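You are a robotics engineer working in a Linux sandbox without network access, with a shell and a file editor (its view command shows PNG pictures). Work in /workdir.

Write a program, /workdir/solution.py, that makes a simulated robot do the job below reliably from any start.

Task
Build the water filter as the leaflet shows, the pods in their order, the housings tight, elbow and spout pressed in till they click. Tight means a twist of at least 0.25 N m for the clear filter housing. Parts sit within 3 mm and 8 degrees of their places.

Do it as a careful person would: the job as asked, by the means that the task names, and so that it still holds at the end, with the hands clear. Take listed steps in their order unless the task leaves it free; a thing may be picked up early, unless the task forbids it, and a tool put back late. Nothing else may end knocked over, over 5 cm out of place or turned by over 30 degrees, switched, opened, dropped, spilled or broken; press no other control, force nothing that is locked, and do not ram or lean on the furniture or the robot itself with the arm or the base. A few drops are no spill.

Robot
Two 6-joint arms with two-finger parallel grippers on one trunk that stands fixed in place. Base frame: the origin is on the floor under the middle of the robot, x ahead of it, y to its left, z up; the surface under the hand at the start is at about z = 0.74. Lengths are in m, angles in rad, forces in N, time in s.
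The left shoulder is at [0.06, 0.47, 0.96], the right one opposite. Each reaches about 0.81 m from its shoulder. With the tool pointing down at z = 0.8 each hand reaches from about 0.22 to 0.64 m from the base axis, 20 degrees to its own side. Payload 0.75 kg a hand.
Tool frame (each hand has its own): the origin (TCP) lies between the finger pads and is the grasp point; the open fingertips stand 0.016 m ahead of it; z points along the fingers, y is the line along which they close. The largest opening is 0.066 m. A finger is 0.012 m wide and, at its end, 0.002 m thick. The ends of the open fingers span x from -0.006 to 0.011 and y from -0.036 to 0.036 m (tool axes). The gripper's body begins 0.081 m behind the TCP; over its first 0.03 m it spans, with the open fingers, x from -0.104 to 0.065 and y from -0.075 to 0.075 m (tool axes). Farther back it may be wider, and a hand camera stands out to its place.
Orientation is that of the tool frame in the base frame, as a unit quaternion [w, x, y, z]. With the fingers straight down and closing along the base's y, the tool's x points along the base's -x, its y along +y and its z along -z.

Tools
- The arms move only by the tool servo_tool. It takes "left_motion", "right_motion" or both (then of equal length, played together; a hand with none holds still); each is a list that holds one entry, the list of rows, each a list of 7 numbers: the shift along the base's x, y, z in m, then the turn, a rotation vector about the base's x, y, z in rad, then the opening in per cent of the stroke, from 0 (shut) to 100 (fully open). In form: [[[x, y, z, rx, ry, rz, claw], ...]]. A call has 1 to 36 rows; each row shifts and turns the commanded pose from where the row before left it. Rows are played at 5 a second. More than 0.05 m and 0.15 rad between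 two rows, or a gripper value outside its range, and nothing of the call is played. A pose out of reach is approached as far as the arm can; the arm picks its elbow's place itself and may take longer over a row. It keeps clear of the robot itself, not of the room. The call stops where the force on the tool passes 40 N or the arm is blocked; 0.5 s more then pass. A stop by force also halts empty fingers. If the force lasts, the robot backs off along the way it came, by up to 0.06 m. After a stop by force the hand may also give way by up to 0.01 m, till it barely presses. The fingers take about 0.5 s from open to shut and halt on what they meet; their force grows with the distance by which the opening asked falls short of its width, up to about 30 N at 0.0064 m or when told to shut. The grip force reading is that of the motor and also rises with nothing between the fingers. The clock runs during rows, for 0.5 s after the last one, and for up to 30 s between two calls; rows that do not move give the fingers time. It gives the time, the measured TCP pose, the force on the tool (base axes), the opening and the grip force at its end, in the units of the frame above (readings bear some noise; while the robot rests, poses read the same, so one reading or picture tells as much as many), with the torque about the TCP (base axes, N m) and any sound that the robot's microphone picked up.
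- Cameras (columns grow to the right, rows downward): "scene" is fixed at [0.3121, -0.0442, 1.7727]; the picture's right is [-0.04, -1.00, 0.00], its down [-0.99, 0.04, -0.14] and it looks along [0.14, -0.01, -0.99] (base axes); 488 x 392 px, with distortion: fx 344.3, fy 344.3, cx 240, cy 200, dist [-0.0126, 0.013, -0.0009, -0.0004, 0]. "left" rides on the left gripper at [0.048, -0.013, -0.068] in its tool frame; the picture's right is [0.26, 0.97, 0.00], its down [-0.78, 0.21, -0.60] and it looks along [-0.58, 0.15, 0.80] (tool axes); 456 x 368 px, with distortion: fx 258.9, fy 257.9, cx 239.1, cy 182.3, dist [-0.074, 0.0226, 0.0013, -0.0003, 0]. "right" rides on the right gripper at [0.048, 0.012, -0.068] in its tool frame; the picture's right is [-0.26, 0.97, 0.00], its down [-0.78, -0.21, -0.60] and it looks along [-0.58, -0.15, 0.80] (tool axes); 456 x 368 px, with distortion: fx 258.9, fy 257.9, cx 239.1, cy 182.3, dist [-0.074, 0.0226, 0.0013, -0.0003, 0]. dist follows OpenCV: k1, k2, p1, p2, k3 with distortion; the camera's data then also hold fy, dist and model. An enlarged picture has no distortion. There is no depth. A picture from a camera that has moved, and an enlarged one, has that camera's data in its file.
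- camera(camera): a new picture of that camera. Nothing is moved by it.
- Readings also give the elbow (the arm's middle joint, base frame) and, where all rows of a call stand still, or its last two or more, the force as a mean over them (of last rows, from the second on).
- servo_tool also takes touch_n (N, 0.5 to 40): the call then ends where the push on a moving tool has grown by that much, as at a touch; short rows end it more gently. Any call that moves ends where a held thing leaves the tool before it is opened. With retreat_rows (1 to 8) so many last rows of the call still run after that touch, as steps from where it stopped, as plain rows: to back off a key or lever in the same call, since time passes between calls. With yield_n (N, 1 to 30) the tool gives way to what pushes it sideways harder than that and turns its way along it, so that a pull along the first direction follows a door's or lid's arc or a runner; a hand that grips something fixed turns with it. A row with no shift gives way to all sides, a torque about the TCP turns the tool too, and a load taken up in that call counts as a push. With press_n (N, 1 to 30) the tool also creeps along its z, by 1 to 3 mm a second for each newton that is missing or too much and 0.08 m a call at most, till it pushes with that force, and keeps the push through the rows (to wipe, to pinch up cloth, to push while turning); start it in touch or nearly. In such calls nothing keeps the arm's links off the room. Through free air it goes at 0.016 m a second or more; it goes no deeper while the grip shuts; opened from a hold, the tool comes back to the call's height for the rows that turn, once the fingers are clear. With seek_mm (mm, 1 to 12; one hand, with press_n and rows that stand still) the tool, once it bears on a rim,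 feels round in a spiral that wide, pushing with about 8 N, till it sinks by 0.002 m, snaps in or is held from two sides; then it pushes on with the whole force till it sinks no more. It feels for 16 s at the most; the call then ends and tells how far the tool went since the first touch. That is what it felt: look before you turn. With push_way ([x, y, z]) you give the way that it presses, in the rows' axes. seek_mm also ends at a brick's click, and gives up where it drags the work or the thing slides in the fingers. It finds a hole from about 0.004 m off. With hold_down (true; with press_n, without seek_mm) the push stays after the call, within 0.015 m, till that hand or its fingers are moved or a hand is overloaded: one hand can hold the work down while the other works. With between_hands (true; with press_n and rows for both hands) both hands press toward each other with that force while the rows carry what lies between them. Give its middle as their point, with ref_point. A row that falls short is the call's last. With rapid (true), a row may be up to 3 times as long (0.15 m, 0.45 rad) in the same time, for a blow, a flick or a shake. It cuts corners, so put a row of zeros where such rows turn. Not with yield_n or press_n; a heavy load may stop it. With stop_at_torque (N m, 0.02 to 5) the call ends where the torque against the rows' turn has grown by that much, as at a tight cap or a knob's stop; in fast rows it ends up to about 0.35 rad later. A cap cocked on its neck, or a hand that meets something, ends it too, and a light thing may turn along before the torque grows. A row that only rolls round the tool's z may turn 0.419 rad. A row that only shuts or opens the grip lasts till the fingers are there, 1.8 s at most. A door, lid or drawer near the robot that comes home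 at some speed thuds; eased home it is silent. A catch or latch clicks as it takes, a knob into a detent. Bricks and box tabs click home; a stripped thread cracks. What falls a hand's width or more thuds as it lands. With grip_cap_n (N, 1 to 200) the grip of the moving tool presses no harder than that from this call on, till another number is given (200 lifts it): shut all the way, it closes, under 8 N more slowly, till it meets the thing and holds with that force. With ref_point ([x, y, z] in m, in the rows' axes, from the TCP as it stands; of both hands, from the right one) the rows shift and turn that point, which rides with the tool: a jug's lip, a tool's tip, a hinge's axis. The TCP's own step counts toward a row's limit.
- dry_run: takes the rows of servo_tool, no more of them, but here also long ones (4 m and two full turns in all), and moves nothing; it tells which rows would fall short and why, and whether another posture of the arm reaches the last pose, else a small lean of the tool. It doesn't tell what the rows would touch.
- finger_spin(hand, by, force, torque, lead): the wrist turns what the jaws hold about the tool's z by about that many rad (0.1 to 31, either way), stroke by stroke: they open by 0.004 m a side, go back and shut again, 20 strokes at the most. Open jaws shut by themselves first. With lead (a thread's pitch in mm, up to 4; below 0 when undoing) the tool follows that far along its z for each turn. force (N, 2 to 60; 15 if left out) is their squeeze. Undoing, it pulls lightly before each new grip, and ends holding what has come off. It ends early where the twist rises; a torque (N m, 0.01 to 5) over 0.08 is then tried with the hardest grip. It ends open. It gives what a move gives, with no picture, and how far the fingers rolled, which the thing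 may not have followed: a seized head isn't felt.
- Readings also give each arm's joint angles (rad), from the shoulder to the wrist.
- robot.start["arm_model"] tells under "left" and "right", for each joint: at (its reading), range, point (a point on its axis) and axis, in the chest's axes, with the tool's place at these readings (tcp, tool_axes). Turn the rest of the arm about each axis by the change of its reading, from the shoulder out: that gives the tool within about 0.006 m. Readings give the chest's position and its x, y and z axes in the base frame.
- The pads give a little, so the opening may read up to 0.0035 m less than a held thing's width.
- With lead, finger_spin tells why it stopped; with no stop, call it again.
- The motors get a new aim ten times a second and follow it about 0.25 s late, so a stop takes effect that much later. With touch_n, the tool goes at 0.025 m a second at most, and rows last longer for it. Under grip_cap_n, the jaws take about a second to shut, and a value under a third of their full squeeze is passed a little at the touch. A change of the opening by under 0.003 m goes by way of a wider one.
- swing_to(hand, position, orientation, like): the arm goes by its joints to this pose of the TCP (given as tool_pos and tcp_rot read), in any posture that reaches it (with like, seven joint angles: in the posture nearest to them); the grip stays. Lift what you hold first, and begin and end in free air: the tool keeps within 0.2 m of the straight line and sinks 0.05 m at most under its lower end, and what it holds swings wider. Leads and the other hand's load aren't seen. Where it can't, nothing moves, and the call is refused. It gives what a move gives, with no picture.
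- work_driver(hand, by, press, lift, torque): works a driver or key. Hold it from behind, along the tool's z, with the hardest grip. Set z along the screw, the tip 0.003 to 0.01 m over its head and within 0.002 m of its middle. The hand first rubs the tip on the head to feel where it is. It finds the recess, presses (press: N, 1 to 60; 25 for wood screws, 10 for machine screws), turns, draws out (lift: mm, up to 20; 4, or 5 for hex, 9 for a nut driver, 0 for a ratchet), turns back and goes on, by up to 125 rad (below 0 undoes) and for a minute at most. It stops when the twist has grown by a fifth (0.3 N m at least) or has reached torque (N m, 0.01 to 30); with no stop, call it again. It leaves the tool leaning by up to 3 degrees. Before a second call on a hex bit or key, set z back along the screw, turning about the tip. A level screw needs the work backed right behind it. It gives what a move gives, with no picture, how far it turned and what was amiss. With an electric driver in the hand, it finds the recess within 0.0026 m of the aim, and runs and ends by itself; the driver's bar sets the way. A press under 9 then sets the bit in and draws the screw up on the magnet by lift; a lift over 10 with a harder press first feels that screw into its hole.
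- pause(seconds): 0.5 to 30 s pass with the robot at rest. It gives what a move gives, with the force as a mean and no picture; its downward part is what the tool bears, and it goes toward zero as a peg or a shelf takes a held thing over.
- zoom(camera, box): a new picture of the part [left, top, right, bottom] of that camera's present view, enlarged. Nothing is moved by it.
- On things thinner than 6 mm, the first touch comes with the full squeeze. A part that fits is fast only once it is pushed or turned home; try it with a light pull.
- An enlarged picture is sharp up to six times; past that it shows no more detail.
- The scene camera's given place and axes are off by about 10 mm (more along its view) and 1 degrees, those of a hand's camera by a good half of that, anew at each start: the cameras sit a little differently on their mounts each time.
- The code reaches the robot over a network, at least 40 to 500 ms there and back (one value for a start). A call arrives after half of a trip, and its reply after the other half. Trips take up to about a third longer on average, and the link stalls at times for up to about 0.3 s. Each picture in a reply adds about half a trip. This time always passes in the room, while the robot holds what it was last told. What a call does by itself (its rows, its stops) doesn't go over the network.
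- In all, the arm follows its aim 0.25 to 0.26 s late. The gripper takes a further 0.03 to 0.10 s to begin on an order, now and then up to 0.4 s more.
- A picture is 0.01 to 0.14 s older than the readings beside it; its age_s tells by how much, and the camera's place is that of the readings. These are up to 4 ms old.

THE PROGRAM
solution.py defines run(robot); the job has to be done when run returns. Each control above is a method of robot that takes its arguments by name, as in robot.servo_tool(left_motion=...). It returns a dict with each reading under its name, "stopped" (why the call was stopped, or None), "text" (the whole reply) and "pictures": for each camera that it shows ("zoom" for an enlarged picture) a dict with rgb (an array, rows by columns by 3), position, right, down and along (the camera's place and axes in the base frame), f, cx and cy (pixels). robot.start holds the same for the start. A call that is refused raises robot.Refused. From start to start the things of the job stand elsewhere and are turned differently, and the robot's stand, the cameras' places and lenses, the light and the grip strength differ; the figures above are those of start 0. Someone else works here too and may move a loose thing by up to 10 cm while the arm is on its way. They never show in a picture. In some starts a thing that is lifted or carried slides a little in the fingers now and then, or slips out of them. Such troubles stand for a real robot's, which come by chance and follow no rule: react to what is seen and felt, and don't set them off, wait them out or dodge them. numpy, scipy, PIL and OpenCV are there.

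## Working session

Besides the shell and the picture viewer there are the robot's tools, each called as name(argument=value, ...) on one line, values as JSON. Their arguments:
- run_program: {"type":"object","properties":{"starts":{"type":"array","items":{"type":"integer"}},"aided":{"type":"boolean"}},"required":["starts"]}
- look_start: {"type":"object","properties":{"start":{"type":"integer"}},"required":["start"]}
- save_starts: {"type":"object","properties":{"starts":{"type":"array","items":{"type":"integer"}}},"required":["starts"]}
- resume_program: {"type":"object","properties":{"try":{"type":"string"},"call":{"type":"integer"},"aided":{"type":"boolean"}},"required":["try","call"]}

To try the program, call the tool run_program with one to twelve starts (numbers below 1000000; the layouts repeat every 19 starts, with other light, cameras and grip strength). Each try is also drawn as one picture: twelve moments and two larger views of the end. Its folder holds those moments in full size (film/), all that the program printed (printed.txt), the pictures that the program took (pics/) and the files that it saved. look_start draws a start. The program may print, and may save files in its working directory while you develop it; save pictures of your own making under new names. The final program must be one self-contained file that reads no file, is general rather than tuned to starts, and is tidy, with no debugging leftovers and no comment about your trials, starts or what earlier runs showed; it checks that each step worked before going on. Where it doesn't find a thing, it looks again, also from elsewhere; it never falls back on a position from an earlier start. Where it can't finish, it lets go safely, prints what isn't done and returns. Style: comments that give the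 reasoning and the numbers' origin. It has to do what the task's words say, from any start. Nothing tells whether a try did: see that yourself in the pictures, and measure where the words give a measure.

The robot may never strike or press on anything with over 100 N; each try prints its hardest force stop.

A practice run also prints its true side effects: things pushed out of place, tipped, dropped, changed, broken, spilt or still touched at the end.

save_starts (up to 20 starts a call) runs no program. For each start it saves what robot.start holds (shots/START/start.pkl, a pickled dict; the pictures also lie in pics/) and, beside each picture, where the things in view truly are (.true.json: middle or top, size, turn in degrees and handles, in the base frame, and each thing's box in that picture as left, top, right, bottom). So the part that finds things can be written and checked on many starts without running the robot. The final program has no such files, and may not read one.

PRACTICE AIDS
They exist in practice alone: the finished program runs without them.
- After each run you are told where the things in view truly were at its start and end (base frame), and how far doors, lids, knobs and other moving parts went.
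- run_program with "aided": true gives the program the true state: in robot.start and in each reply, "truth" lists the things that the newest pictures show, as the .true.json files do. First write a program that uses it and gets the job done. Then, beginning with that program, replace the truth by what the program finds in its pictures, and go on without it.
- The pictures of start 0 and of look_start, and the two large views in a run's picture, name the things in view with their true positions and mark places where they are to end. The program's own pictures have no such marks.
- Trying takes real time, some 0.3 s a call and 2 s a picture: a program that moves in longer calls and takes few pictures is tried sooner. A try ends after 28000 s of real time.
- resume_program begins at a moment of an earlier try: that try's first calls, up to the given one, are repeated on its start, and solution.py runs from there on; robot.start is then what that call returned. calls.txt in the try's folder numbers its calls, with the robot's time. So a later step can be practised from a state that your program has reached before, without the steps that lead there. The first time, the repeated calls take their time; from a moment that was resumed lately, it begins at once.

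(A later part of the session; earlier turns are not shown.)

```bash
cd /workdir && cat parts/45_cameras.py parts/50_world.py parts/60_planning.py
```

```text
# ---------------------------------------------------------------- cameras

class Camera:
    """The scene camera, or with an arm the one on its gripper."""

    def __init__(self, robot, name, arm=None):
        self.robot, self.name, self.arm = robot, name, arm
        self.whole = robot.start["pictures"][name]
        self.white = whitest([self.whole])
        self.mount = inv(arm.links(arm.q)[2]) @ told_pose(self.whole) if arm else told_pose(self.whole)

    def pose(self):
        return self.arm.tool() @ self.mount if self.arm else self.mount

    def snap(self):
        return self.robot.camera(camera=self.name)["pictures"][self.name]

    def enlarge(self, points, tiles=1):
        """Enlarged pictures, tiles by tiles of them, that together show the points."""
        whole, p = self.whole, apply(inv(self.pose()), points)
        pixels = whole["f"] * p[:, :2] / np.maximum(p[:, 2:], 0.01) + [whole["cx"], whole["cy"]]
        frame = np.array(np.shape(whole["rgb"])[1::-1])
        low = np.clip(pixels.min(0), 0, frame * 5 / 6)      # past six times there is no more detail
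        high = np.clip(pixels.max(0), low + frame / 6, frame)
        size = (high - low + 6 * (tiles - 1)) / tiles
        corners = low + (size - 6) * grid(range(tiles), range(tiles))
        return [self.robot.zoom(camera=self.name, box=[int(v) for v in (*corner, *(corner + size))])["pictures"]["zoom"]
                for corner in corners]

    def calibrate(self, shots, landmarks, others):
        """Finds the errors of the arm's readings from pictures of known things.

        shots holds (joint readings, picture, what blocked the view). The errors are a
        shift of the arm's base, an offset of each joint and the camera's seat on the gripper.
        """
        arm, told = self.arm, self.mount
        self.white = whitest([picture for _, picture, _ in shots])
        views = [View([picture], None, self.white, blockers) for _, picture, blockers in shots]
        readings = np.array([q for q, _, _ in shots])
        likely = np.array([15, 15, 20, 25, 6, 6, 40, 40, 40, 5, 5, 5, 7, 7, 7]) * 1e-3

        def poses(errors):
            arm.base_error, arm.joint_error, seat = np.split(errors * likely, [3, 9])
            self.mount = told @ nudged(np.eye(4), seat)
            return arm.tool(readings) @ self.mount

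        def misfit(errors):
            return np.r_[errors, (weights @ step_between(seen, poses(errors))[..., None]).ravel()]
        errors = np.zeros(15)
        for shifts, turns in ((0.01, 0.045), (0.003, 0.01), (0.002, 0.005)):
            freedoms, weights = [], []
            for view, T in zip(views, poses(errors)):
                view.T = T
                freedoms.append(Freedom(view, shifts, turns))
                if turns > 0.005:
                    fit(freedoms[-1:], landmarks, [view], others)
            if turns <= 0.005:
                fit(freedoms + [flat(thing, 2 * MM, 0.005) for thing in landmarks[1:]], landmarks, views, others, roam=False)
            for freedom in freedoms:
                # Play in the joints leaves about 0.5 mm and 1.5 mrad that no offset explains.
                doubt = np.linalg.inv(freedom.knowledge) * np.outer(freedom.spread, freedom.spread)
                weights.append(np.linalg.inv(np.linalg.cholesky(doubt + np.diag(np.repeat([0.5e-3, 1.5e-3], 3) ** 2))))
            seen, weights = np.array([view.T for view in views]), np.array(weights)
            solution = least_squares(misfit, errors, loss="soft_l1", f_scale=2)
            errors = solution.x
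        return np.median(np.abs(solution.fun[15:]))
# ---------------------------------------------------------------- what is where

class Part(Thing):
    def __init__(self, kind, T, holder=None):
        super().__init__(kind, T)
        self.holder = holder    # the rack, bar or plate that it sits in, if any
        self.done = False

    @property
    def anchor(self):
        return apply(self.T, self.shape.anchor)

    @property
    def tilt(self):
        return angle_between(self.T[:3, 2], Z)


def sweep(shape, view, families, keep=12):
    """The best few poses of each family (one orientation, many places) with their scores, best first."""
    found = []
    for poses in families:
        outline = Outline(Thing(shape, pose(poses[0, :3, :3], poses[:, :3, 3].mean(0))), view, most=70)
        scores = outline.coarse(inv(view.T) @ poses, 4) / (len(outline.edges) + 6)
        good = np.flatnonzero(scores >= 0.5 * scores.max())
        found += [(scores[k], poses[k].copy()) for k in good[peaks(scores[good], poses[good, :2, 3], 0.024, keep)]]
    return sorted(found, key=lambda pair: -pair[0])


class World:
    """All that is on the table, as last seen."""

    def __init__(self, robot, arms):
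        self.arms, self.camera = arms, Camera(robot, "scene")
        self.eyes = {arm: Camera(robot, arm.side, arm) for arm in arms}
        self.fixtures, self.parts, self.missing, self.seen = [], [], [], {}
        self.plate = self.board = self.last_view = None

    def things(self, *but):
        return [thing for thing in self.fixtures + self.parts if thing not in but]

    def blockers(self, camera):
        """What of the robot may be in a camera's way: of its own arm, only the fingers."""
        return [body for arm in self.arms for body in arm.bodies()[:2 if arm is camera.arm else None]]

    def view(self, camera, points=None, tiles=1):
        pictures = [camera.snap()] if points is None else camera.enlarge(points, tiles)
        return View(pictures, camera.pose(), camera.white, self.blockers(camera))

    def area(self, spacing):
        """Spots all over the board and the strip of table round it."""
        return apply(self.board.T, grid(np.arange(-0.216, 0.34, spacing), np.arange(-0.396, 0.4, spacing), [0]))

    def locate(self, shape, view, spots, swing):
        """Finds a level thing that faces the robot to within 0.4 rad."""
        families = (shift(spots) @ turn(Z, yaw) for yaw in np.arange(-0.4, 0.41, swing))
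        tried = [Thing(shape, T) for _, T in sweep(shape, view, families, 4)]
        tried = [thing for thing in tried if all(norm(thing.T[:3, 3] - other.T[:3, 3]) > 0.03
                                                 for other in self.fixtures if other.shape in (RACK, BAR))][:8]
        shares = [fit([flat(thing, 4 * MM, swing / 2)], [thing], [view])[0] for thing in tried]
        if max(shares, default=0) < 0.3:
            raise Setback(f"the {shape.name} is not to be seen")
        return tried[int(np.argmax(shares))]

    def take_stock(self):
        """The first look: the plate fixes the frame, and all else is found round it."""
        reach = grid(np.arange(0.25, 0.8, 0.008), np.arange(-0.45, 0.45, 0.008), [PLATE_TOP])
        view = self.view(self.camera)
        plate = self.plate = self.locate(PLATE, view, reach, 0.05)
        board = self.board = self.locate(BOARD, view, reach + (BOARD_TOP - PLATE_TOP) * Z, 0.03)
        view = self.view(self.camera, self.area(0.03), 2)
        # The camera is not quite where it says; the level plate and board, of known size, tell where.
        fit([Freedom(view, 0.012, 0.018), flat(plate, 3 * MM, 0.01), flat(board, 3 * MM, 0.01)],
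            [plate, board], [view], roam=False)
        self.camera.mount, self.camera.white = view.T, whitest(view.pictures)
        behind = apply(plate.T, grid(np.arange(0.07, 0.35, 0.005), np.arange(-0.2, 0.2, 0.005), [-0.04]))
        leaflet = self.locate(Shape(LEAFLET.name, LEAFLET.solids + PRINT, 0.05), view, behind, 0.025)
        self.fixtures = [plate, board, Thing(LEAFLET, leaflet.T), Thing(TRUNK, np.eye(4)),
                         *(Thing(shape, board.T) for shape in (TABLE, WALL, CLUTTER))]
        self.parts = []
        for shape, contents in HOLDERS:
            solids = shape.solids + [solid.moved(T) for kind, T in contents for solid in kind.solids]
            holder = Thing(shape, self.locate(Shape(shape.name, solids), view, self.area(0.006), 0.1).T)
            self.fixtures.append(holder)
            self.parts += [Part(kind, holder.T @ T, holder) for kind, T in contents]
        self.missing = [*PODS, *[CAP] * 3, *CARTRIDGES[::-1], *[HOUSING] * 3]

    def landmarks(self):
        return [thing for thing in self.things() if thing.shape in (PLATE, BOARD, RING, RACK, BAR)]

    def carry_along(self, holder, before, but=()):
        """Moves the parts in a holder as the holder has moved."""
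        for part in self.parts:
            if part.holder is holder and part not in but:
                part.T = holder.T @ inv(before) @ part.T

    def survey(self):
        """Checks from above that all is still where it was, and searches for what is not."""
        view = self.view(self.camera, self.area(0.03), 2)
        for thing in self.things():
            if thing.shape in (PLATE, RACK, BAR):
                before = thing.T
                if thing is self.plate:     # a hand's camera leaves it with that arm's small errors
                    thing.T = swivel(shift((PLATE_TOP - before[2, 3]) * Z) @ before, before[:3, 3], arc(before[:3, 2], Z))
                if not self.still_there(thing, view, flat(thing, 2 * MM, 0.015)):
                    fit([flat(thing, 0.04, 0.15)], [thing], [view], self.things())
                self.carry_along(thing, before)
        for part in [part for part in self.parts if not part.done]:
            if not self.still_there(part, view, flat(part, 2 * MM, 0.06)):
                self.lose(part)
        if self.missing:
            views = [view] + [self.view(eye, self.area(0.03), 2) for eye in self.eyes.values()]
            for side_view in views[1:]:
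                fit([Freedom(side_view, 2 * MM, 0.005)], self.landmarks(), [side_view], self.things())
            self.find_missing(views)
        if not self.missing:
            self.last_view = view

    def find_missing(self, views):
        # What has fallen or been moved shows as new edges, so those are searched first.
        # The first round takes only the plain cases, which may be what hides the others.
        first = views[0].news(self.last_view) if self.last_view else views[0]
        for hints, enough in [(first, 0.55), *((view, 0.43) for view in views)]:
            for kind in dict.fromkeys(self.missing):
                self.search(kind, views, hints, enough)

    def still_there(self, thing, view, freedom):
        share = fit([freedom], [thing], [view], self.things())[0]
        return share > 0.7 * self.seen.setdefault(thing, share)

    def lose(self, part):
        self.parts.remove(part)
        self.missing.append(part.shape)

    def ground(self, spots):
        """The height of the fixtures at each spot."""
        levels = np.arange(TABLE_TOP, PLATE_TOP + 0.02, 2 * MM)
        points = (spots[:, None] * (1 - Z) + (levels[:, None] - MM) * Z).reshape(-1, 3)
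        solid = (gaps(points, self.fixtures) < 0).reshape(len(spots), -1)
        return np.where(solid, levels, TABLE_TOP).max(1)

    def search(self, kind, views, hints, enough):
        """Looks everywhere for the missing parts of a kind: standing, lying or propped on something."""
        spots = self.area(0.006)
        spots[:, 2] = self.ground(spots)
        spots = spots[gaps(spots + 0.012 * Z, self.things()) > 3 * MM]
        yaws = np.linspace(0, 2 * np.pi, 24 if kind.length > 0.04 else 8, endpoint=False)
        turns = [turn(Z, yaw) @ turn(X, tilt) for tilt in (*kind.rests, 30 * DEG, 52 * DEG)
                 for yaw in (yaws if abs(np.sin(tilt)) > 0.01 else [0])]
        wanted, tried, found = self.missing.count(kind), [], []
        ranked = sweep(kind, hints, (shift(spots) @ resting(kind, R) for R in turns), 2 + wanted)
        for score, T in ranked:
            part = Part(kind, T)
            alike = [other for other in tried if norm(part.middle - other.middle) < 0.02]
            if score < 0.6 * ranked[0][0] or len(tried) >= 12 * wanted or len(alike) > 3:
                continue
            if any(T[:3, 2] @ other.T[:3, 2] > 0.9 for other in alike) or self.sunk(part) > 9 * MM:
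                continue
            tried.append(Part(kind, T))
            found.append((self.weigh(part, views), part))
        for share, part in sorted(found, key=lambda pair: -pair[0]):
            apart = all(norm(part.middle - other.middle) > 0.02 for other in self.parts)
            if kind in self.missing and share > enough and apart and self.sunk(part) < 5 * MM:
                if kind.two_ended and part.T[:3, 2] @ (Z + 0.2 * X) < 0:
                    part.T = swivel(part.T, part.middle, np.pi * part.T[:3, 0])
                self.missing.remove(kind)
                self.parts.append(part)

    def sunk(self, part):
        """How deep the part would stick in other things."""
        return -gaps(apply(part.T, part.shape.surface), self.things(part)).min()

    def weigh(self, part, views):
        """Refines a guess at a loose part and tells how credible it is."""
        things = self.things()
        if fit([Freedom(part, (3 * MM, 3 * MM, MM), 0.15, shift(part.anchor))], [part], views[:1], things)[0] < 0.3:
            return 0
        share = fit([Freedom(part, (2 * MM, 2 * MM, 6 * MM), 0.15, shift(part.anchor))], [part], views, things)[0]
        outcomes = [(share - 0.2 * (not self.propped(part)), part.T)]
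        ups = turn(X, part.shape.rests)[:, 2, :3]
        if not part.shape.pointed:
            ups = ups @ turn(Z, np.arctan2(part.T[2, 0], part.T[2, 1]))[:3, :3]
        tip = min((arc(part.T[:3, :3] @ up, Z) for up in ups), key=norm)
        if norm(tip) < 0.3:     # it may well lie flat
            part.T = swivel(part.T, part.anchor, tip)
            part.T = shift((self.ground(part.middle[None])[0] - apply(part.T, part.shape.surface)[:, 2].min()) * Z) @ part.T
            outcomes.append((fit([flat(part, 2 * MM, 0.05)], [part], views, things)[0] + 0.05, part.T))
        share, part.T = max(outcomes, key=lambda pair: pair[0])
        return share

    def propped(self, part):
        """Whether it touches something well above its lowest point."""
        surface = apply(part.T, part.shape.surface)
        return gaps(surface[surface[:, 2] > surface[:, 2].min() + 7 * MM], self.things(part)).min(initial=1) < 4 * MM


def resting(kind, R):
    """The pose with orientation R whose middle is over the origin and whose lowest point is level with it."""
    return shift(-apply(R, kind.middle) * (1 - Z) - apply(R, kind.surface)[:, 2].min() * Z) @ R
# ---------------------------------------------------------------- planning
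# Plans keep clear of the joints' ends, of a straight elbow and of a straight wrist.
EASY_LOW = np.array([-2.0, -1.2, 0.45, -2.85, 0.17, -2.85])
EASY_HIGH = np.array([2.0, 1.212, 2.8, 2.85, 2.08, 2.85])
PAD = 3 * MM * X     # the fingertips' middle is this far off the tool's axis


class Grasps:
    """Ways to hold a part, as tool poses in its frame. Runs of `alike` differ only by a turn about its axis.

    leeway is how much sooner than the part the fingertips may touch down.
    """

    def __init__(self, kind, poses, widths, costs, leeway=0.3 * MM):
        self.poses, self.widths, self.costs, self.leeway = poses, widths, costs, leeway
        self.alike = 1 if kind.pointed else 36
        self.openings = np.minimum(widths + 0.018, STROKE)
        # How far back the hand must be for its fingertips to clear the part by 2 cm.
        x, _, z = np.moveaxis(apply(inv(poses), kind.surface[::3]), -1, 0)
        self.backs = np.maximum(0.036 - np.where(np.abs(x) < 0.025, z, 0).min(1), 0.04)


def crowding(distance, margin):
    """What it costs to come that near to something: little beyond the margin, ever more within it."""
    room = np.maximum(distance, -MM) - margin
    return np.where(distance > 0, 2.5 * np.exp(-room / (4 * MM)) + (np.minimum(room, 0) / (1.2 * MM)) ** 2, np.inf)


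@cache
def all_grasps(kind):
    poses, widths, costs = [], [], []
    for grip in kind.grips:
        for pitch in grip.pitches:
            ring = (shift(MM * (grip.height * Z + grip.aside * X)) @ leaning(np.array(grip.bearings) * DEG, pitch * DEG)
                    @ shift(-PAD - grip.ahead * MM * Z))
            for run in np.split(ring, len(ring) if kind.pointed else 1):
                fingers, palm = (gaps(apply(run[0], points), [Thing(kind, np.eye(4))], 0.03).min()
                                 for points in (finger_points((grip.width + 2) * MM)[0], PALMS[0].surface))
                if fingers > 0 and palm > 4 * MM:
                    poses += list(run)
                    widths += [grip.width * MM] * len(run)
                    costs += [grip.cost + crowding(palm, 6 * MM)] * len(run)
    return Grasps(kind, np.array(poses), np.array(widths), np.array(costs))


def present_grasps(kind, hold, width):
    """The one grasp that a hand has, with all the turns about the part's axis that change nothing."""
    turns = turn(Z, np.arange(1 if kind.pointed else 36) * 10 * DEG)
    return Grasps(kind, turns @ inv(hold), np.full(len(turns), width), np.zeros(len(turns)), 6 * MM)


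def finger_points(openings):
    return np.concatenate([finger.surface + side * np.reshape(openings, (-1, 1, 1)) / 2 * Y
                           for finger, side in zip(FINGERS, (1, -1))], 1)


def arm_points(arm, q, openings):
    """For each posture, points on the fingers, the palm and the underside of the forearm."""
    elbow, wrist, tool = arm.links(q + arm.joint_error)
    forearm = np.linspace(wrist, elbow, 12, axis=1)[:, :8, None] + 0.035 * unit(spokes(1, 1)[::2] - Z)
    return arm.base_error + np.concatenate(
        [apply(tool, finger_points(openings)), apply(tool, arm.palm.surface), forearm.reshape(len(q), -1, 3)], 1)


def drawn_back(tool, distance):
    """The tool moved back along its fingers; a flat hand also rises, clear of the table and of a straight wrist."""
    pitch = np.arctan2(-tool[..., 2, 0], -tool[..., 2, 2])
    return tool @ turn(Y, 0.4 * (pitch - np.clip(pitch, -35 * DEG, 35 * DEG))) @ shift(-np.multiply.outer(distance, Z))


def headroom(part, obstacles):
    """How far the part has to be lifted to come free."""
    surface = apply(part.T, part.shape.surface)
    return next((lift for lift in np.arange(0.025, 0.14, 0.005)
                 if gaps(surface + lift * Z, obstacles, 0.02).min() > 0.015), 0.04)


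class Site:
    """A pose at which a hand is to take up or set down a part, with the cost of each grasp there.

    The open hand comes and goes along its fingers; the loaded one straight up or down, by rise.
    """

    def __init__(self, hand, part, grasps, obstacles, extra=0.0, rise=None):
        self.hand, self.part, self.grasps, self.obstacles = hand, part, grasps, obstacles
        self.rise = headroom(part, obstacles) if rise is None else rise
        self.cost, self.checked = np.full(len(grasps.poses), np.inf, np.float32), np.zeros(len(grasps.poses), bool)
        index = np.flatnonzero(grasps.poses[:, :3, 2] @ part.T[2, :3] < -np.cos(70 * DEG))
        for stops in (1, 3):
            tools = self.stops(index)[:stops]
            q = hand.arm.joints(tools)
            easy = np.all((q > EASY_LOW) & (q < EASY_HIGH) & (np.abs(q - q[0]) < 1), (0, 2))
            index, q, tool = index[easy], q[:, easy], tools[0, easy]
        self.cost[index] = (
            extra + grasps.costs[index]
            + ((np.arccos(np.minimum(-tool[:, 2, 2], 1)) - 28 * DEG) / (28 * DEG)) ** 2
            + 3 * np.clip(tool[:, 2, 0] + 0.3, 0, 1)     # the camera sees best from below the fingers
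            + 2 * np.abs(tool[:, 2, 1])                  # fingers side by side disturb a part least
            # The arm follows its orders badly when stretched out or with a straight wrist.
            + 10 * np.clip(0.95 - q[..., 2].min(0), 0, 1) ** 2 + 40 * np.clip(0.6 - q[..., 4].min(0), 0, 1) ** 3
            + 600 * np.clip(q[0, :, 1] - 1.12, 0, 1) ** 2 + 0.15 * (q[0, :, 3] ** 2 + q[0, :, 5] ** 2))

    def stops(self, index):
        """The tool's poses: at the part, drawn back, and lifted."""
        at = self.part.T @ self.grasps.poses[index]
        return np.stack([at, drawn_back(at, self.grasps.backs[index]), shift(self.rise * Z) @ at])

    def check(self, index):
        """Adds to these grasps' costs for each thing that the arm comes near."""
        arm, (at, back, lifted) = self.hand.arm, self.stops(index)
        q = arm.joints(np.concatenate([at, (at + back) / 2, back, (at + lifted) / 2, lifted]))
        points = arm_points(arm, q, np.tile(self.grasps.openings[index], 5)).reshape(5, len(index), -1, 3)
        points = np.concatenate([points, points[2::2] + 0.025 * Z, points[2:3] + 0.05 * Z])    # and on, upward
        # The fingertips may all but touch; the farther back, the more room is asked.
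        margin = np.minimum(0.06 * (0.016 - apply(inv(at[0]), points[0, 0])[:, 2]), 6 * MM)
        leeway = np.where(margin < 1.5 * MM, self.grasps.leeway, 0)
        for _, near, distance in nearby(points.reshape(-1, 3), self.obstacles, 0.018):
            cost, (_, grasp, point) = np.zeros(len(index)), np.unravel_index(near, points.shape[:3])
            np.maximum.at(cost, grasp, crowding(distance + leeway[point], margin[point]))
            self.cost[index] += cost
        self.checked[index] = True


Move = namedtuple("Move", "cost sites choices")
NO_MOVE = Move(np.inf, (), ())


def best_move(sites, limit=np.inf, rigid=False):
    """The cheapest grasp that serves at all the sites; unless rigid, a round part may end turned any way.

    Looking for collisions is the dear part, so it is done only for the grasps that are in the lead.
    """
    alike = 1 if rigid else sites[0].grasps.alike
    while True:
        tables = [site.cost.reshape(-1, alike) for site in sites]
        total = sum(table.min(1) for table in tables)
        row = total.argmin()
        if total[row] >= limit:
            return NO_MOVE
        choices = [row * alike + table[row].argmin() for table in tables]
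        if all(site.checked[k] for site, k in zip(sites, choices)):
            return Move(total[row], sites, choices)
        for site, table, k in zip(sites, tables, choices):
            if not site.checked[k]:
                open_ = np.flatnonzero(~site.checked & np.isfinite(site.cost + np.repeat(total, alike)))
                promise = site.cost[open_] + total[open_ // alike] - table.min(1)[open_ // alike]
                site.check(open_[np.argsort(promise)[:24]])


def best_site(sites):
    """The best of several ways to set down what a hand holds."""
    best = NO_MOVE
    for site in sorted(sites, key=lambda site: site.cost.min()):
        best = min(best, best_move([site], best.cost), key=lambda move: move.cost)
    return best


def best_chain(layers):
    """The first of the cheapest moves that take a part to one place of each layer in turn, with the cost of all.

    A place is a pair of sites, one for each hand.
    """
    alike = layers[0][0][0].grasps.alike
    while all(layers):
        tables = [np.array([[site.cost for site in place] for place in layer]).reshape(len(layer), 2, -1, alike).min(3)
                  for layer in layers]
        arriving = [tables[-1]]     # by place, hand and grasp: the cost of setting it down there and of all that follows
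        for table in tables[-2::-1]:
            onward = (table + arriving[0].min(0)).min((1, 2))
            arriving.insert(0, table + onward[:, None, None])
        if onward.min() == np.inf:
            break
        here, moves = onward.argmin(), []
        for k in range(len(layers) - 1):
            there, hand, _ = np.unravel_index((tables[k][here] + arriving[k + 1]).argmin(), tables[k + 1].shape)
            moves.append(best_move([layers[k][here][hand], layers[k + 1][there][hand]]))
            here = there
        cost = sum(move.cost for move in moves)
        if cost < onward.min() + 1.5 * len(moves) - 1:
            return moves[0]._replace(cost=cost)
    return NO_MOVE


def raised(arm, q, height):
    """The posture with the tool lifted to that height, and drawn in as far as the arm's reach demands."""
    T = arm.tool(q)
    T[2, 3] = max(T[2, 3], height)
    for posture in arm.joints(shift(np.outer(np.arange(0, 0.12, 0.01), unit((arm.shoulder - T[:3, 3]) * (1 - Z)))) @ T):
        if np.all((posture > EASY_LOW - 0.1) & (posture < EASY_HIGH + 0.06) & (np.abs(posture - q) < 1.5)):
            return posture
    return q - (T[2, 3] - arm.tool(q)[2, 3]) / norm(T[:2, 3] - arm.shoulder[:2]) * np.eye(6)[1]


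def route(arm, q, obstacles, load):
    """Stops on a way to q that clears the obstacles: up, across and down, no higher than need be."""
    ways, ends = [], arm.tool(np.array([arm.goal, q]))[:, :3, 3]
    for height in (0, 0.86, 0.9, 0.94, 0.98, 1.02, 1.07):
        stops = [raised(arm, arm.goal, height), raised(arm, q, height), q]
        stops = [stop for stop, other in zip(stops, (arm.goal, q)) if norm(stop - other) > 0.02] + [q]
        path = np.vstack([np.linspace(a, b, int(norm(b - a) / 0.045) + 2) for a, b in zip([arm.goal, *stops], stops)])
        tools = arm.tool(path)
        points = np.concatenate([arm_points(arm, path, max(arm.opening, arm.width)), apply(tools, load)], 1)
        room = gaps(points.reshape(-1, 3), obstacles, 0.025).reshape(len(path), -1).min(1)
        # On the way 25 mm are wanted; near its ends, no more than can be had there.
        wanted = np.minimum((room[[0, -1], None] + 0.25 * norm(tools[:, :3, 3] - ends[:, None])).min(0), 0.025)
        ways.append((np.max(wanted - room), room.min() - min(room[0], room[-1], 3 * MM), stops))
        if ways[-1][0] < 4 * MM:
            break
    _, worst, stops = min(ways, key=lambda way: way[0])
    if worst < -2 * MM:
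        raise Setback("no free way")
    return stops
```

```bash
cd /workdir && cat parts/70_hand.py
```

```text
# ---------------------------------------------------------------- what one hand can do
# For the calibration: bearing from the shoulder (degrees outward), reach, height,
# the spot along the plate that is looked at, and the roll. They spread all six joints.
OUTLOOKS = ((-10, 0.47, 0.98, 0.09, -25), (-30, 0.33, 1.03, 0.06, 25), (-45, 0.48, 1.03, 0.04, 50),
            (-65, 0.5, 0.99, 0.0, 15), (-55, 0.36, 0.99, 0.06, -30), (-38, 0.54, 0.98, 0.09, -40),
            (-22, 0.54, 0.98, 0.11, -55), (-28, 0.52, 0.97, 0.06, 0), (-10, 0.52, 1.0, 0.09, 15))
HOVER = 7 * MM
THREAD = 1400 * DEG     # a housing is home after about 3.4 turns
TIGHT = 0.33            # N m: a third more than the task asks


class Hand:
    def __init__(self, world, arm):
        self.world, self.arm, self.eye = world, arm, world.eyes[arm]
        self.other = next(eye for eye in world.eyes.values() if eye is not self.eye)
        self.part = self.hold = self.width = None    # what it holds, its pose in the tool's frame and its width

    def obstacles(self, *but):
        return self.world.things(self.part, *but) + self.other.arm.bodies()

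    def travel(self, q):
        load = apply(self.hold, self.part.shape.surface) if self.part else np.zeros((0, 3))
        self.arm.play(self.arm.tour(route(self.arm, q, self.obstacles(), load)))

    def park(self):
        """Stands out of the scene camera's way, with the plate in view between the open fingers."""
        arm, plate = self.arm, self.world.plate
        place = np.array([0.33, 0.44 * arm.sign - 0.01, 1.0])
        x, y, _ = (plate.T[:3, 3] if plate else 0.55 * X) - place
        q = arm.joints(shift(place) @ leaning(np.arctan2(y, x), 42 * DEG))
        arm.opening = STROKE
        if plate and norm(q - arm.goal) > 0.1:
            self.travel(q)
        if arm.adrift:
            arm.swing(q)
        arm.trim = np.zeros(6)

    def calibrate(self):
        arm, world, shots = self.arm, self.world, []
        for bearing, reach, height, aside, roll in OUTLOOKS:
            place = arm.shoulder * (1 - Z) + apply(turn(Z, bearing * DEG * arm.sign), reach * X) + height * Z
            x, y, z = apply(world.plate.T, aside * arm.sign * Y) - place
            tilt = np.arctan2(np.hypot(x, y), -z) - 14 * DEG
            arm.play(arm.tour(arm.follow([shift(place) @ leaning(np.arctan2(y, x), tilt, roll * DEG * arm.sign)])))
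            shots.append((arm.q, self.eye.snap(), world.blockers(self.eye)))
        if self.eye.calibrate(shots, world.landmarks(), world.things()) > 2:
            raise Setback(f"the {arm.side} arm's pictures disagree")

    # -- looking

    def views(self, *points):
        """This hand's view, and if points are given the other hand's enlarged view of them."""
        views = [self.world.view(self.eye)]
        if points:
            views.append(self.world.view(self.other, np.vstack([p + 0.04 * grid(*[(-1, 1)] * 3) for p in points])))
        return views

    def study(self, views, *freedoms, plate=False):
        """Fits the free things, and if asked the plate, to the views; gives the first one's share."""
        world, things = self.world, [freedom.subject for freedom in freedoms]
        before, eyes = world.plate.T, [Freedom(view, 1.2 * MM, 0.004) for view in views[1:]]
        base = [Freedom(world.plate, 2 * MM, (0.004, 0.004, 0.012))] if plate else []
        for freedom, view in zip(base + eyes, views) if plate else ():
            fit([freedom], [world.plate], [view], world.things())
        shares = fit(freedoms, things, views, world.things())
        if plate:
            shares = fit([*base, *eyes, *freedoms], [*things, world.plate], views, world.things(), roam=False)
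        if plate and shares[-1] < 0.25:
            world.plate.T = before
            raise Setback("the base plate is not where it was")
        world.carry_along(world.plate, before, things)
        return shares[0]

    def slippage(self, scale=1):
        """How the held part may have moved: along the pads, and about the line between them."""
        tool = self.arm.tool()
        self.part.T = tool @ self.hold
        return Freedom(self.part, scale * np.array([2, 0.8, 2]) * MM, scale * np.array([0.02, 0.06, 0.03]),
                       tool @ shift(PAD + 0.01 * Z))

    def study_load(self, views, *freedoms, plate=False):
        if self.empty():
            raise Setback(f"the {self.part.shape.name} has slipped out")
        if self.study(views, self.slippage(), *freedoms, plate=plate) < 0.5:
            if self.study(views, self.slippage(4)) < 0.33:
                raise Setback(f"the {self.part.shape.name} is not as it was taken")
        self.hold = inv(self.arm.tool()) @ self.part.T

    def empty(self):
        return self.part is None or self.arm.width < 0.5 * self.width

    # -- taking up and letting go

    def reach_for(self, part, site, choice):
        """Brings the open fingers round the part, correcting by the hand's camera."""
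        arm = self.arm
        expected = part.T = site.part.T
        arm.opening, site.part = site.grasps.openings[choice], part
        self.travel(arm.follow([site.stops(choice)[1]])[0])
        lies_flat = np.abs(np.abs(part.shape.rests) - part.tilt).min() < 0.01 and not part.holder
        for _ in range(3):
            at, back, _ = site.stops(choice)
            arm.settle(back, at, 1.3 * MM, 3)
            part.T = expected
            freedom = Freedom(part, 3 * MM, (0.015, 0.015, 0.08) if lies_flat else 0.08, shift(part.anchor))
            if self.study(self.views(), freedom) < 0.38:
                part.T = expected
                raise Setback(f"the {part.shape.name} is not where it was")
            if norm((site.stops(choice)[0] - at)[:3, 3]) < 2.2 * MM:
                break
        self.advance(site.stops(choice)[0])

    def advance(self, T, speed=0.07):
        """Slides to T, and makes up for what the arm stays short."""
        arm = self.arm
        way = unit((T - arm.tool(arm.goal))[:3, 3])
        arm.slide(T, speed)
        short = (T - arm.tool())[:3, 3] @ way
        if short > 1.3 * MM:
            arm.slide(shift(min(short, 4 * MM) * way) @ T)

    def grasp(self, part, width):
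        arm = self.arm
        arm.grip(0)
        if not -4.5 * MM < arm.width - width < 2.5 * MM:     # the pads give, so the opening reads less
            raise Setback(f"the fingers did not get the {part.shape.name}")
        self.part, self.hold, self.width = part, inv(arm.tool()) @ part.T, width

    def pick(self, part, site, choice):
        self.reach_for(part, site, choice)
        self.grasp(part, site.grasps.widths[choice])
        part.holder = None
        self.arm.slide(shift(site.rise * Z) @ self.arm.tool(self.arm.goal))
        self.study_load(self.views())

    def grasps(self):
        return present_grasps(self.part.shape, self.hold, self.width)

    def release(self, holder=None):
        """Takes any push off the part, opens and draws back; then looks where it has come to rest."""
        arm, part, grasps, tool = self.arm, self.part, self.grasps(), self.arm.tool()
        part.T, part.holder = tool @ self.hold, holder
        if norm((arm.tool(arm.goal) - tool)[:3, 3]) > 4.5 * MM or arm.adrift:
            arm.slide(tool)
        arm.grip(grasps.openings[0])
        self.part = None
        self.world.seen.pop(part, None)
        arm.slide(drawn_back(arm.tool(arm.goal), grasps.backs[0]), 0.08)
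        views = self.views(part.anchor) if holder else self.views()
        if self.study(views, Freedom(part, 3 * MM, 0.07, shift(part.anchor)), plate=bool(holder)) < 0.35:
            self.world.lose(part)
            raise Setback(f"the {part.shape.name} has not stayed where it was put")

    def withdraw(self):
        """Gets the fingers away from whatever they are at."""
        arm = self.arm
        if gaps(apply(arm.tool(), finger_points(arm.width)[0]), self.world.things(), 0.02).min() < 0.015:
            arm.grip(max(arm.opening, arm.width + 0.018))
            arm.slide(drawn_back(arm.tool(arm.goal), 0.045))

    def upright_at(self, T):
        """The tool pose that has the held part at T, up to a turn about the axis of a round one."""
        if not self.part.shape.pointed:
            now = self.arm.tool(self.arm.goal) @ self.hold
            T = pose(rot(arc(now[:3, 2], T[:3, 2])) @ now[:3, :3], T[:3, 3])
        return T @ inv(self.hold)

    def carry(self, sites):
        """Takes the held part to just above the best of the sites; gives its pose there."""
        move = best_site(sites)
        if move is NO_MOVE:
            raise Setback(f"the {self.part.shape.name} cannot be put there as it is held")
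        at, _, lifted = move.sites[0].stops(move.choices[0])
        self.travel(self.arm.follow([lifted])[0])
        return at @ self.hold

    def set_down(self, T):
        self.study_load(self.views())
        self.arm.settle(self.upright_at(shift(0.012 * Z) @ T), within=2 * MM, tries=2)
        self.advance(self.upright_at(shift(-MM * Z) @ T), 0.03)
        self.release()

    # -- putting into place

    def insert(self, seat, yaw):
        """Lowers the held part onto its seat and lets go."""
        arm, part = self.arm, self.part
        if seat.over:
            self.line_up(seat.over, yaw)
        for _ in range(4):
            self.line_up(seat, yaw)
            depth = min(seat.depth - seat.drop, 9 * MM)
            self.advance(self.upright_at(shift(-depth * Z) @ seat.mouth(yaw)), 0.035)
            if self.entered(seat, depth):
                break
            arm.slide(shift(0.018 * Z) @ arm.tool(arm.goal))
        else:
            raise Setback(f"the {part.shape.name} does not go in")
        if seat.depth - seat.drop > depth + MM:
            if seat.core:   # the tube leans in its hole: stand it up first, or it would bind
                arm.slide(self.upright_at(shift((seat.depth - depth - 4 * MM) * Z) @ seat.foot(yaw)))
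            self.advance(self.upright_at(shift(seat.drop * Z) @ seat.foot(yaw)), 0.05)
        self.release(self.world.plate)

    def line_up(self, seat, yaw):
        """Holds the part just over the mouth, by what both hands' cameras see of the two."""
        arm, part = self.arm, self.part
        for attempt in range(5):
            lean = [Freedom(seat.core.part, 0.4 * MM, (0.04, 0.04, 0))] if seat.core else []
            self.study_load(self.views(seat.mouth()[:3, 3], seat.foot()[:3, 3], (arm.tool() @ self.hold)[:3, 3]),
                            *lean, plate=True)
            miss = (part.T - seat.mouth())[:3, 3]
            if attempt and norm(miss[:2]) < (0.9 + 0.25 * attempt) * MM and part.tilt < 3 * DEG and miss[2] > MM:
                return
            arm.settle(self.upright_at(shift(HOVER * Z) @ seat.mouth(yaw)), tries=4)

    def entered(self, seat, depth):
        """Whether the part has passed the mouth; if it sits on the rim, it is first stirred a little."""
        arm, part = self.arm, self.part

        def inside():
            return (seat.mouth() - arm.tool() @ self.hold)[2, 3] > 0.5 * depth
        if not inside():
            centre = arm.tool(arm.goal)
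            arm.play(arm.follow([*(shift(2.5 * MM * spokes(1, 0.5)) @ centre), centre]))
        self.study_load(self.views(seat.mouth()[:3, 3]), plate=True)
        if not inside() or part.tilt > 13 * DEG or norm((part.T - seat.mouth())[:2, 3]) > 6 * MM:
            return False
        if part.tilt > 4 * DEG:     # one side hangs on the rim: ease it off
            arm.slide(shift(-3 * MM * unit(part.T[:3, 2] * (1 - Z))) @ arm.tool(arm.goal))
        return True

    def twist(self, angle, about, step, **options):
        """Turns the tool about the upright line through a point, step radians a row."""
        start = self.arm.tool(self.arm.goal)
        rows = int(abs(angle) / step) + 2
        self.arm.play(self.arm.follow(swivel(start, about, np.outer(np.arange(1, rows + 1) / rows, angle * Z))), **options)

    def screw(self, part, move, angle):
        """Turns a housing stroke by stroke, till two strokes running have ended at the torque."""
        arm, site, choice, stops = self.arm, move.sites[0], move.choices[0], 0
        self.reach_for(part, site, choice)
        start, axis = site.stops(choice)[0], part.middle
        for _ in range(int(THREAD / abs(angle)) + 3):
            self.grasp(part, site.grasps.widths[choice])
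            try:
                self.twist(angle, axis, 0.03 if stops else 0.08, stop_at_torque=TIGHT)
                stops = 0
            except Stopped:
                if "torque" not in str(arm.reply["stopped"]):
                    raise
                stops += 1
            turned = step_between(start, arm.tool())[5]
            if stops > 1 and abs(turned) < 25 * DEG:
                self.release(self.world.plate)
                return
            arm.slide(arm.tool(arm.goal))
            arm.grip(STROKE)
            self.part = None
            self.twist(-turned, axis, 0.14)
            arm.settle(start, swivel(start, axis, -0.1 * angle * Z), 1.5 * MM, 2)
        raise Setback("the housing does not get tight")

    def press(self):
        """Pushes straight down, harder and harder, till the held part is heard to snap in."""
        arm = self.arm
        rest, give = arm.aim, -arm.jacobian(arm.q)[2] / STIFFNESS
        for force in (3, 6, 9, 12, 15):     # it takes about 6 N, and the pads slide at about 15
            arm.send(np.linspace(arm.aim, rest + force * give, 4)[1:])
            heard = any(sound in arm.reply["text"].partition("heard:")[2] for sound in ("snap", "click"))
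            if heard:
                break
        arm.send(np.linspace(arm.aim, rest, 4)[1:])
        return heard
```

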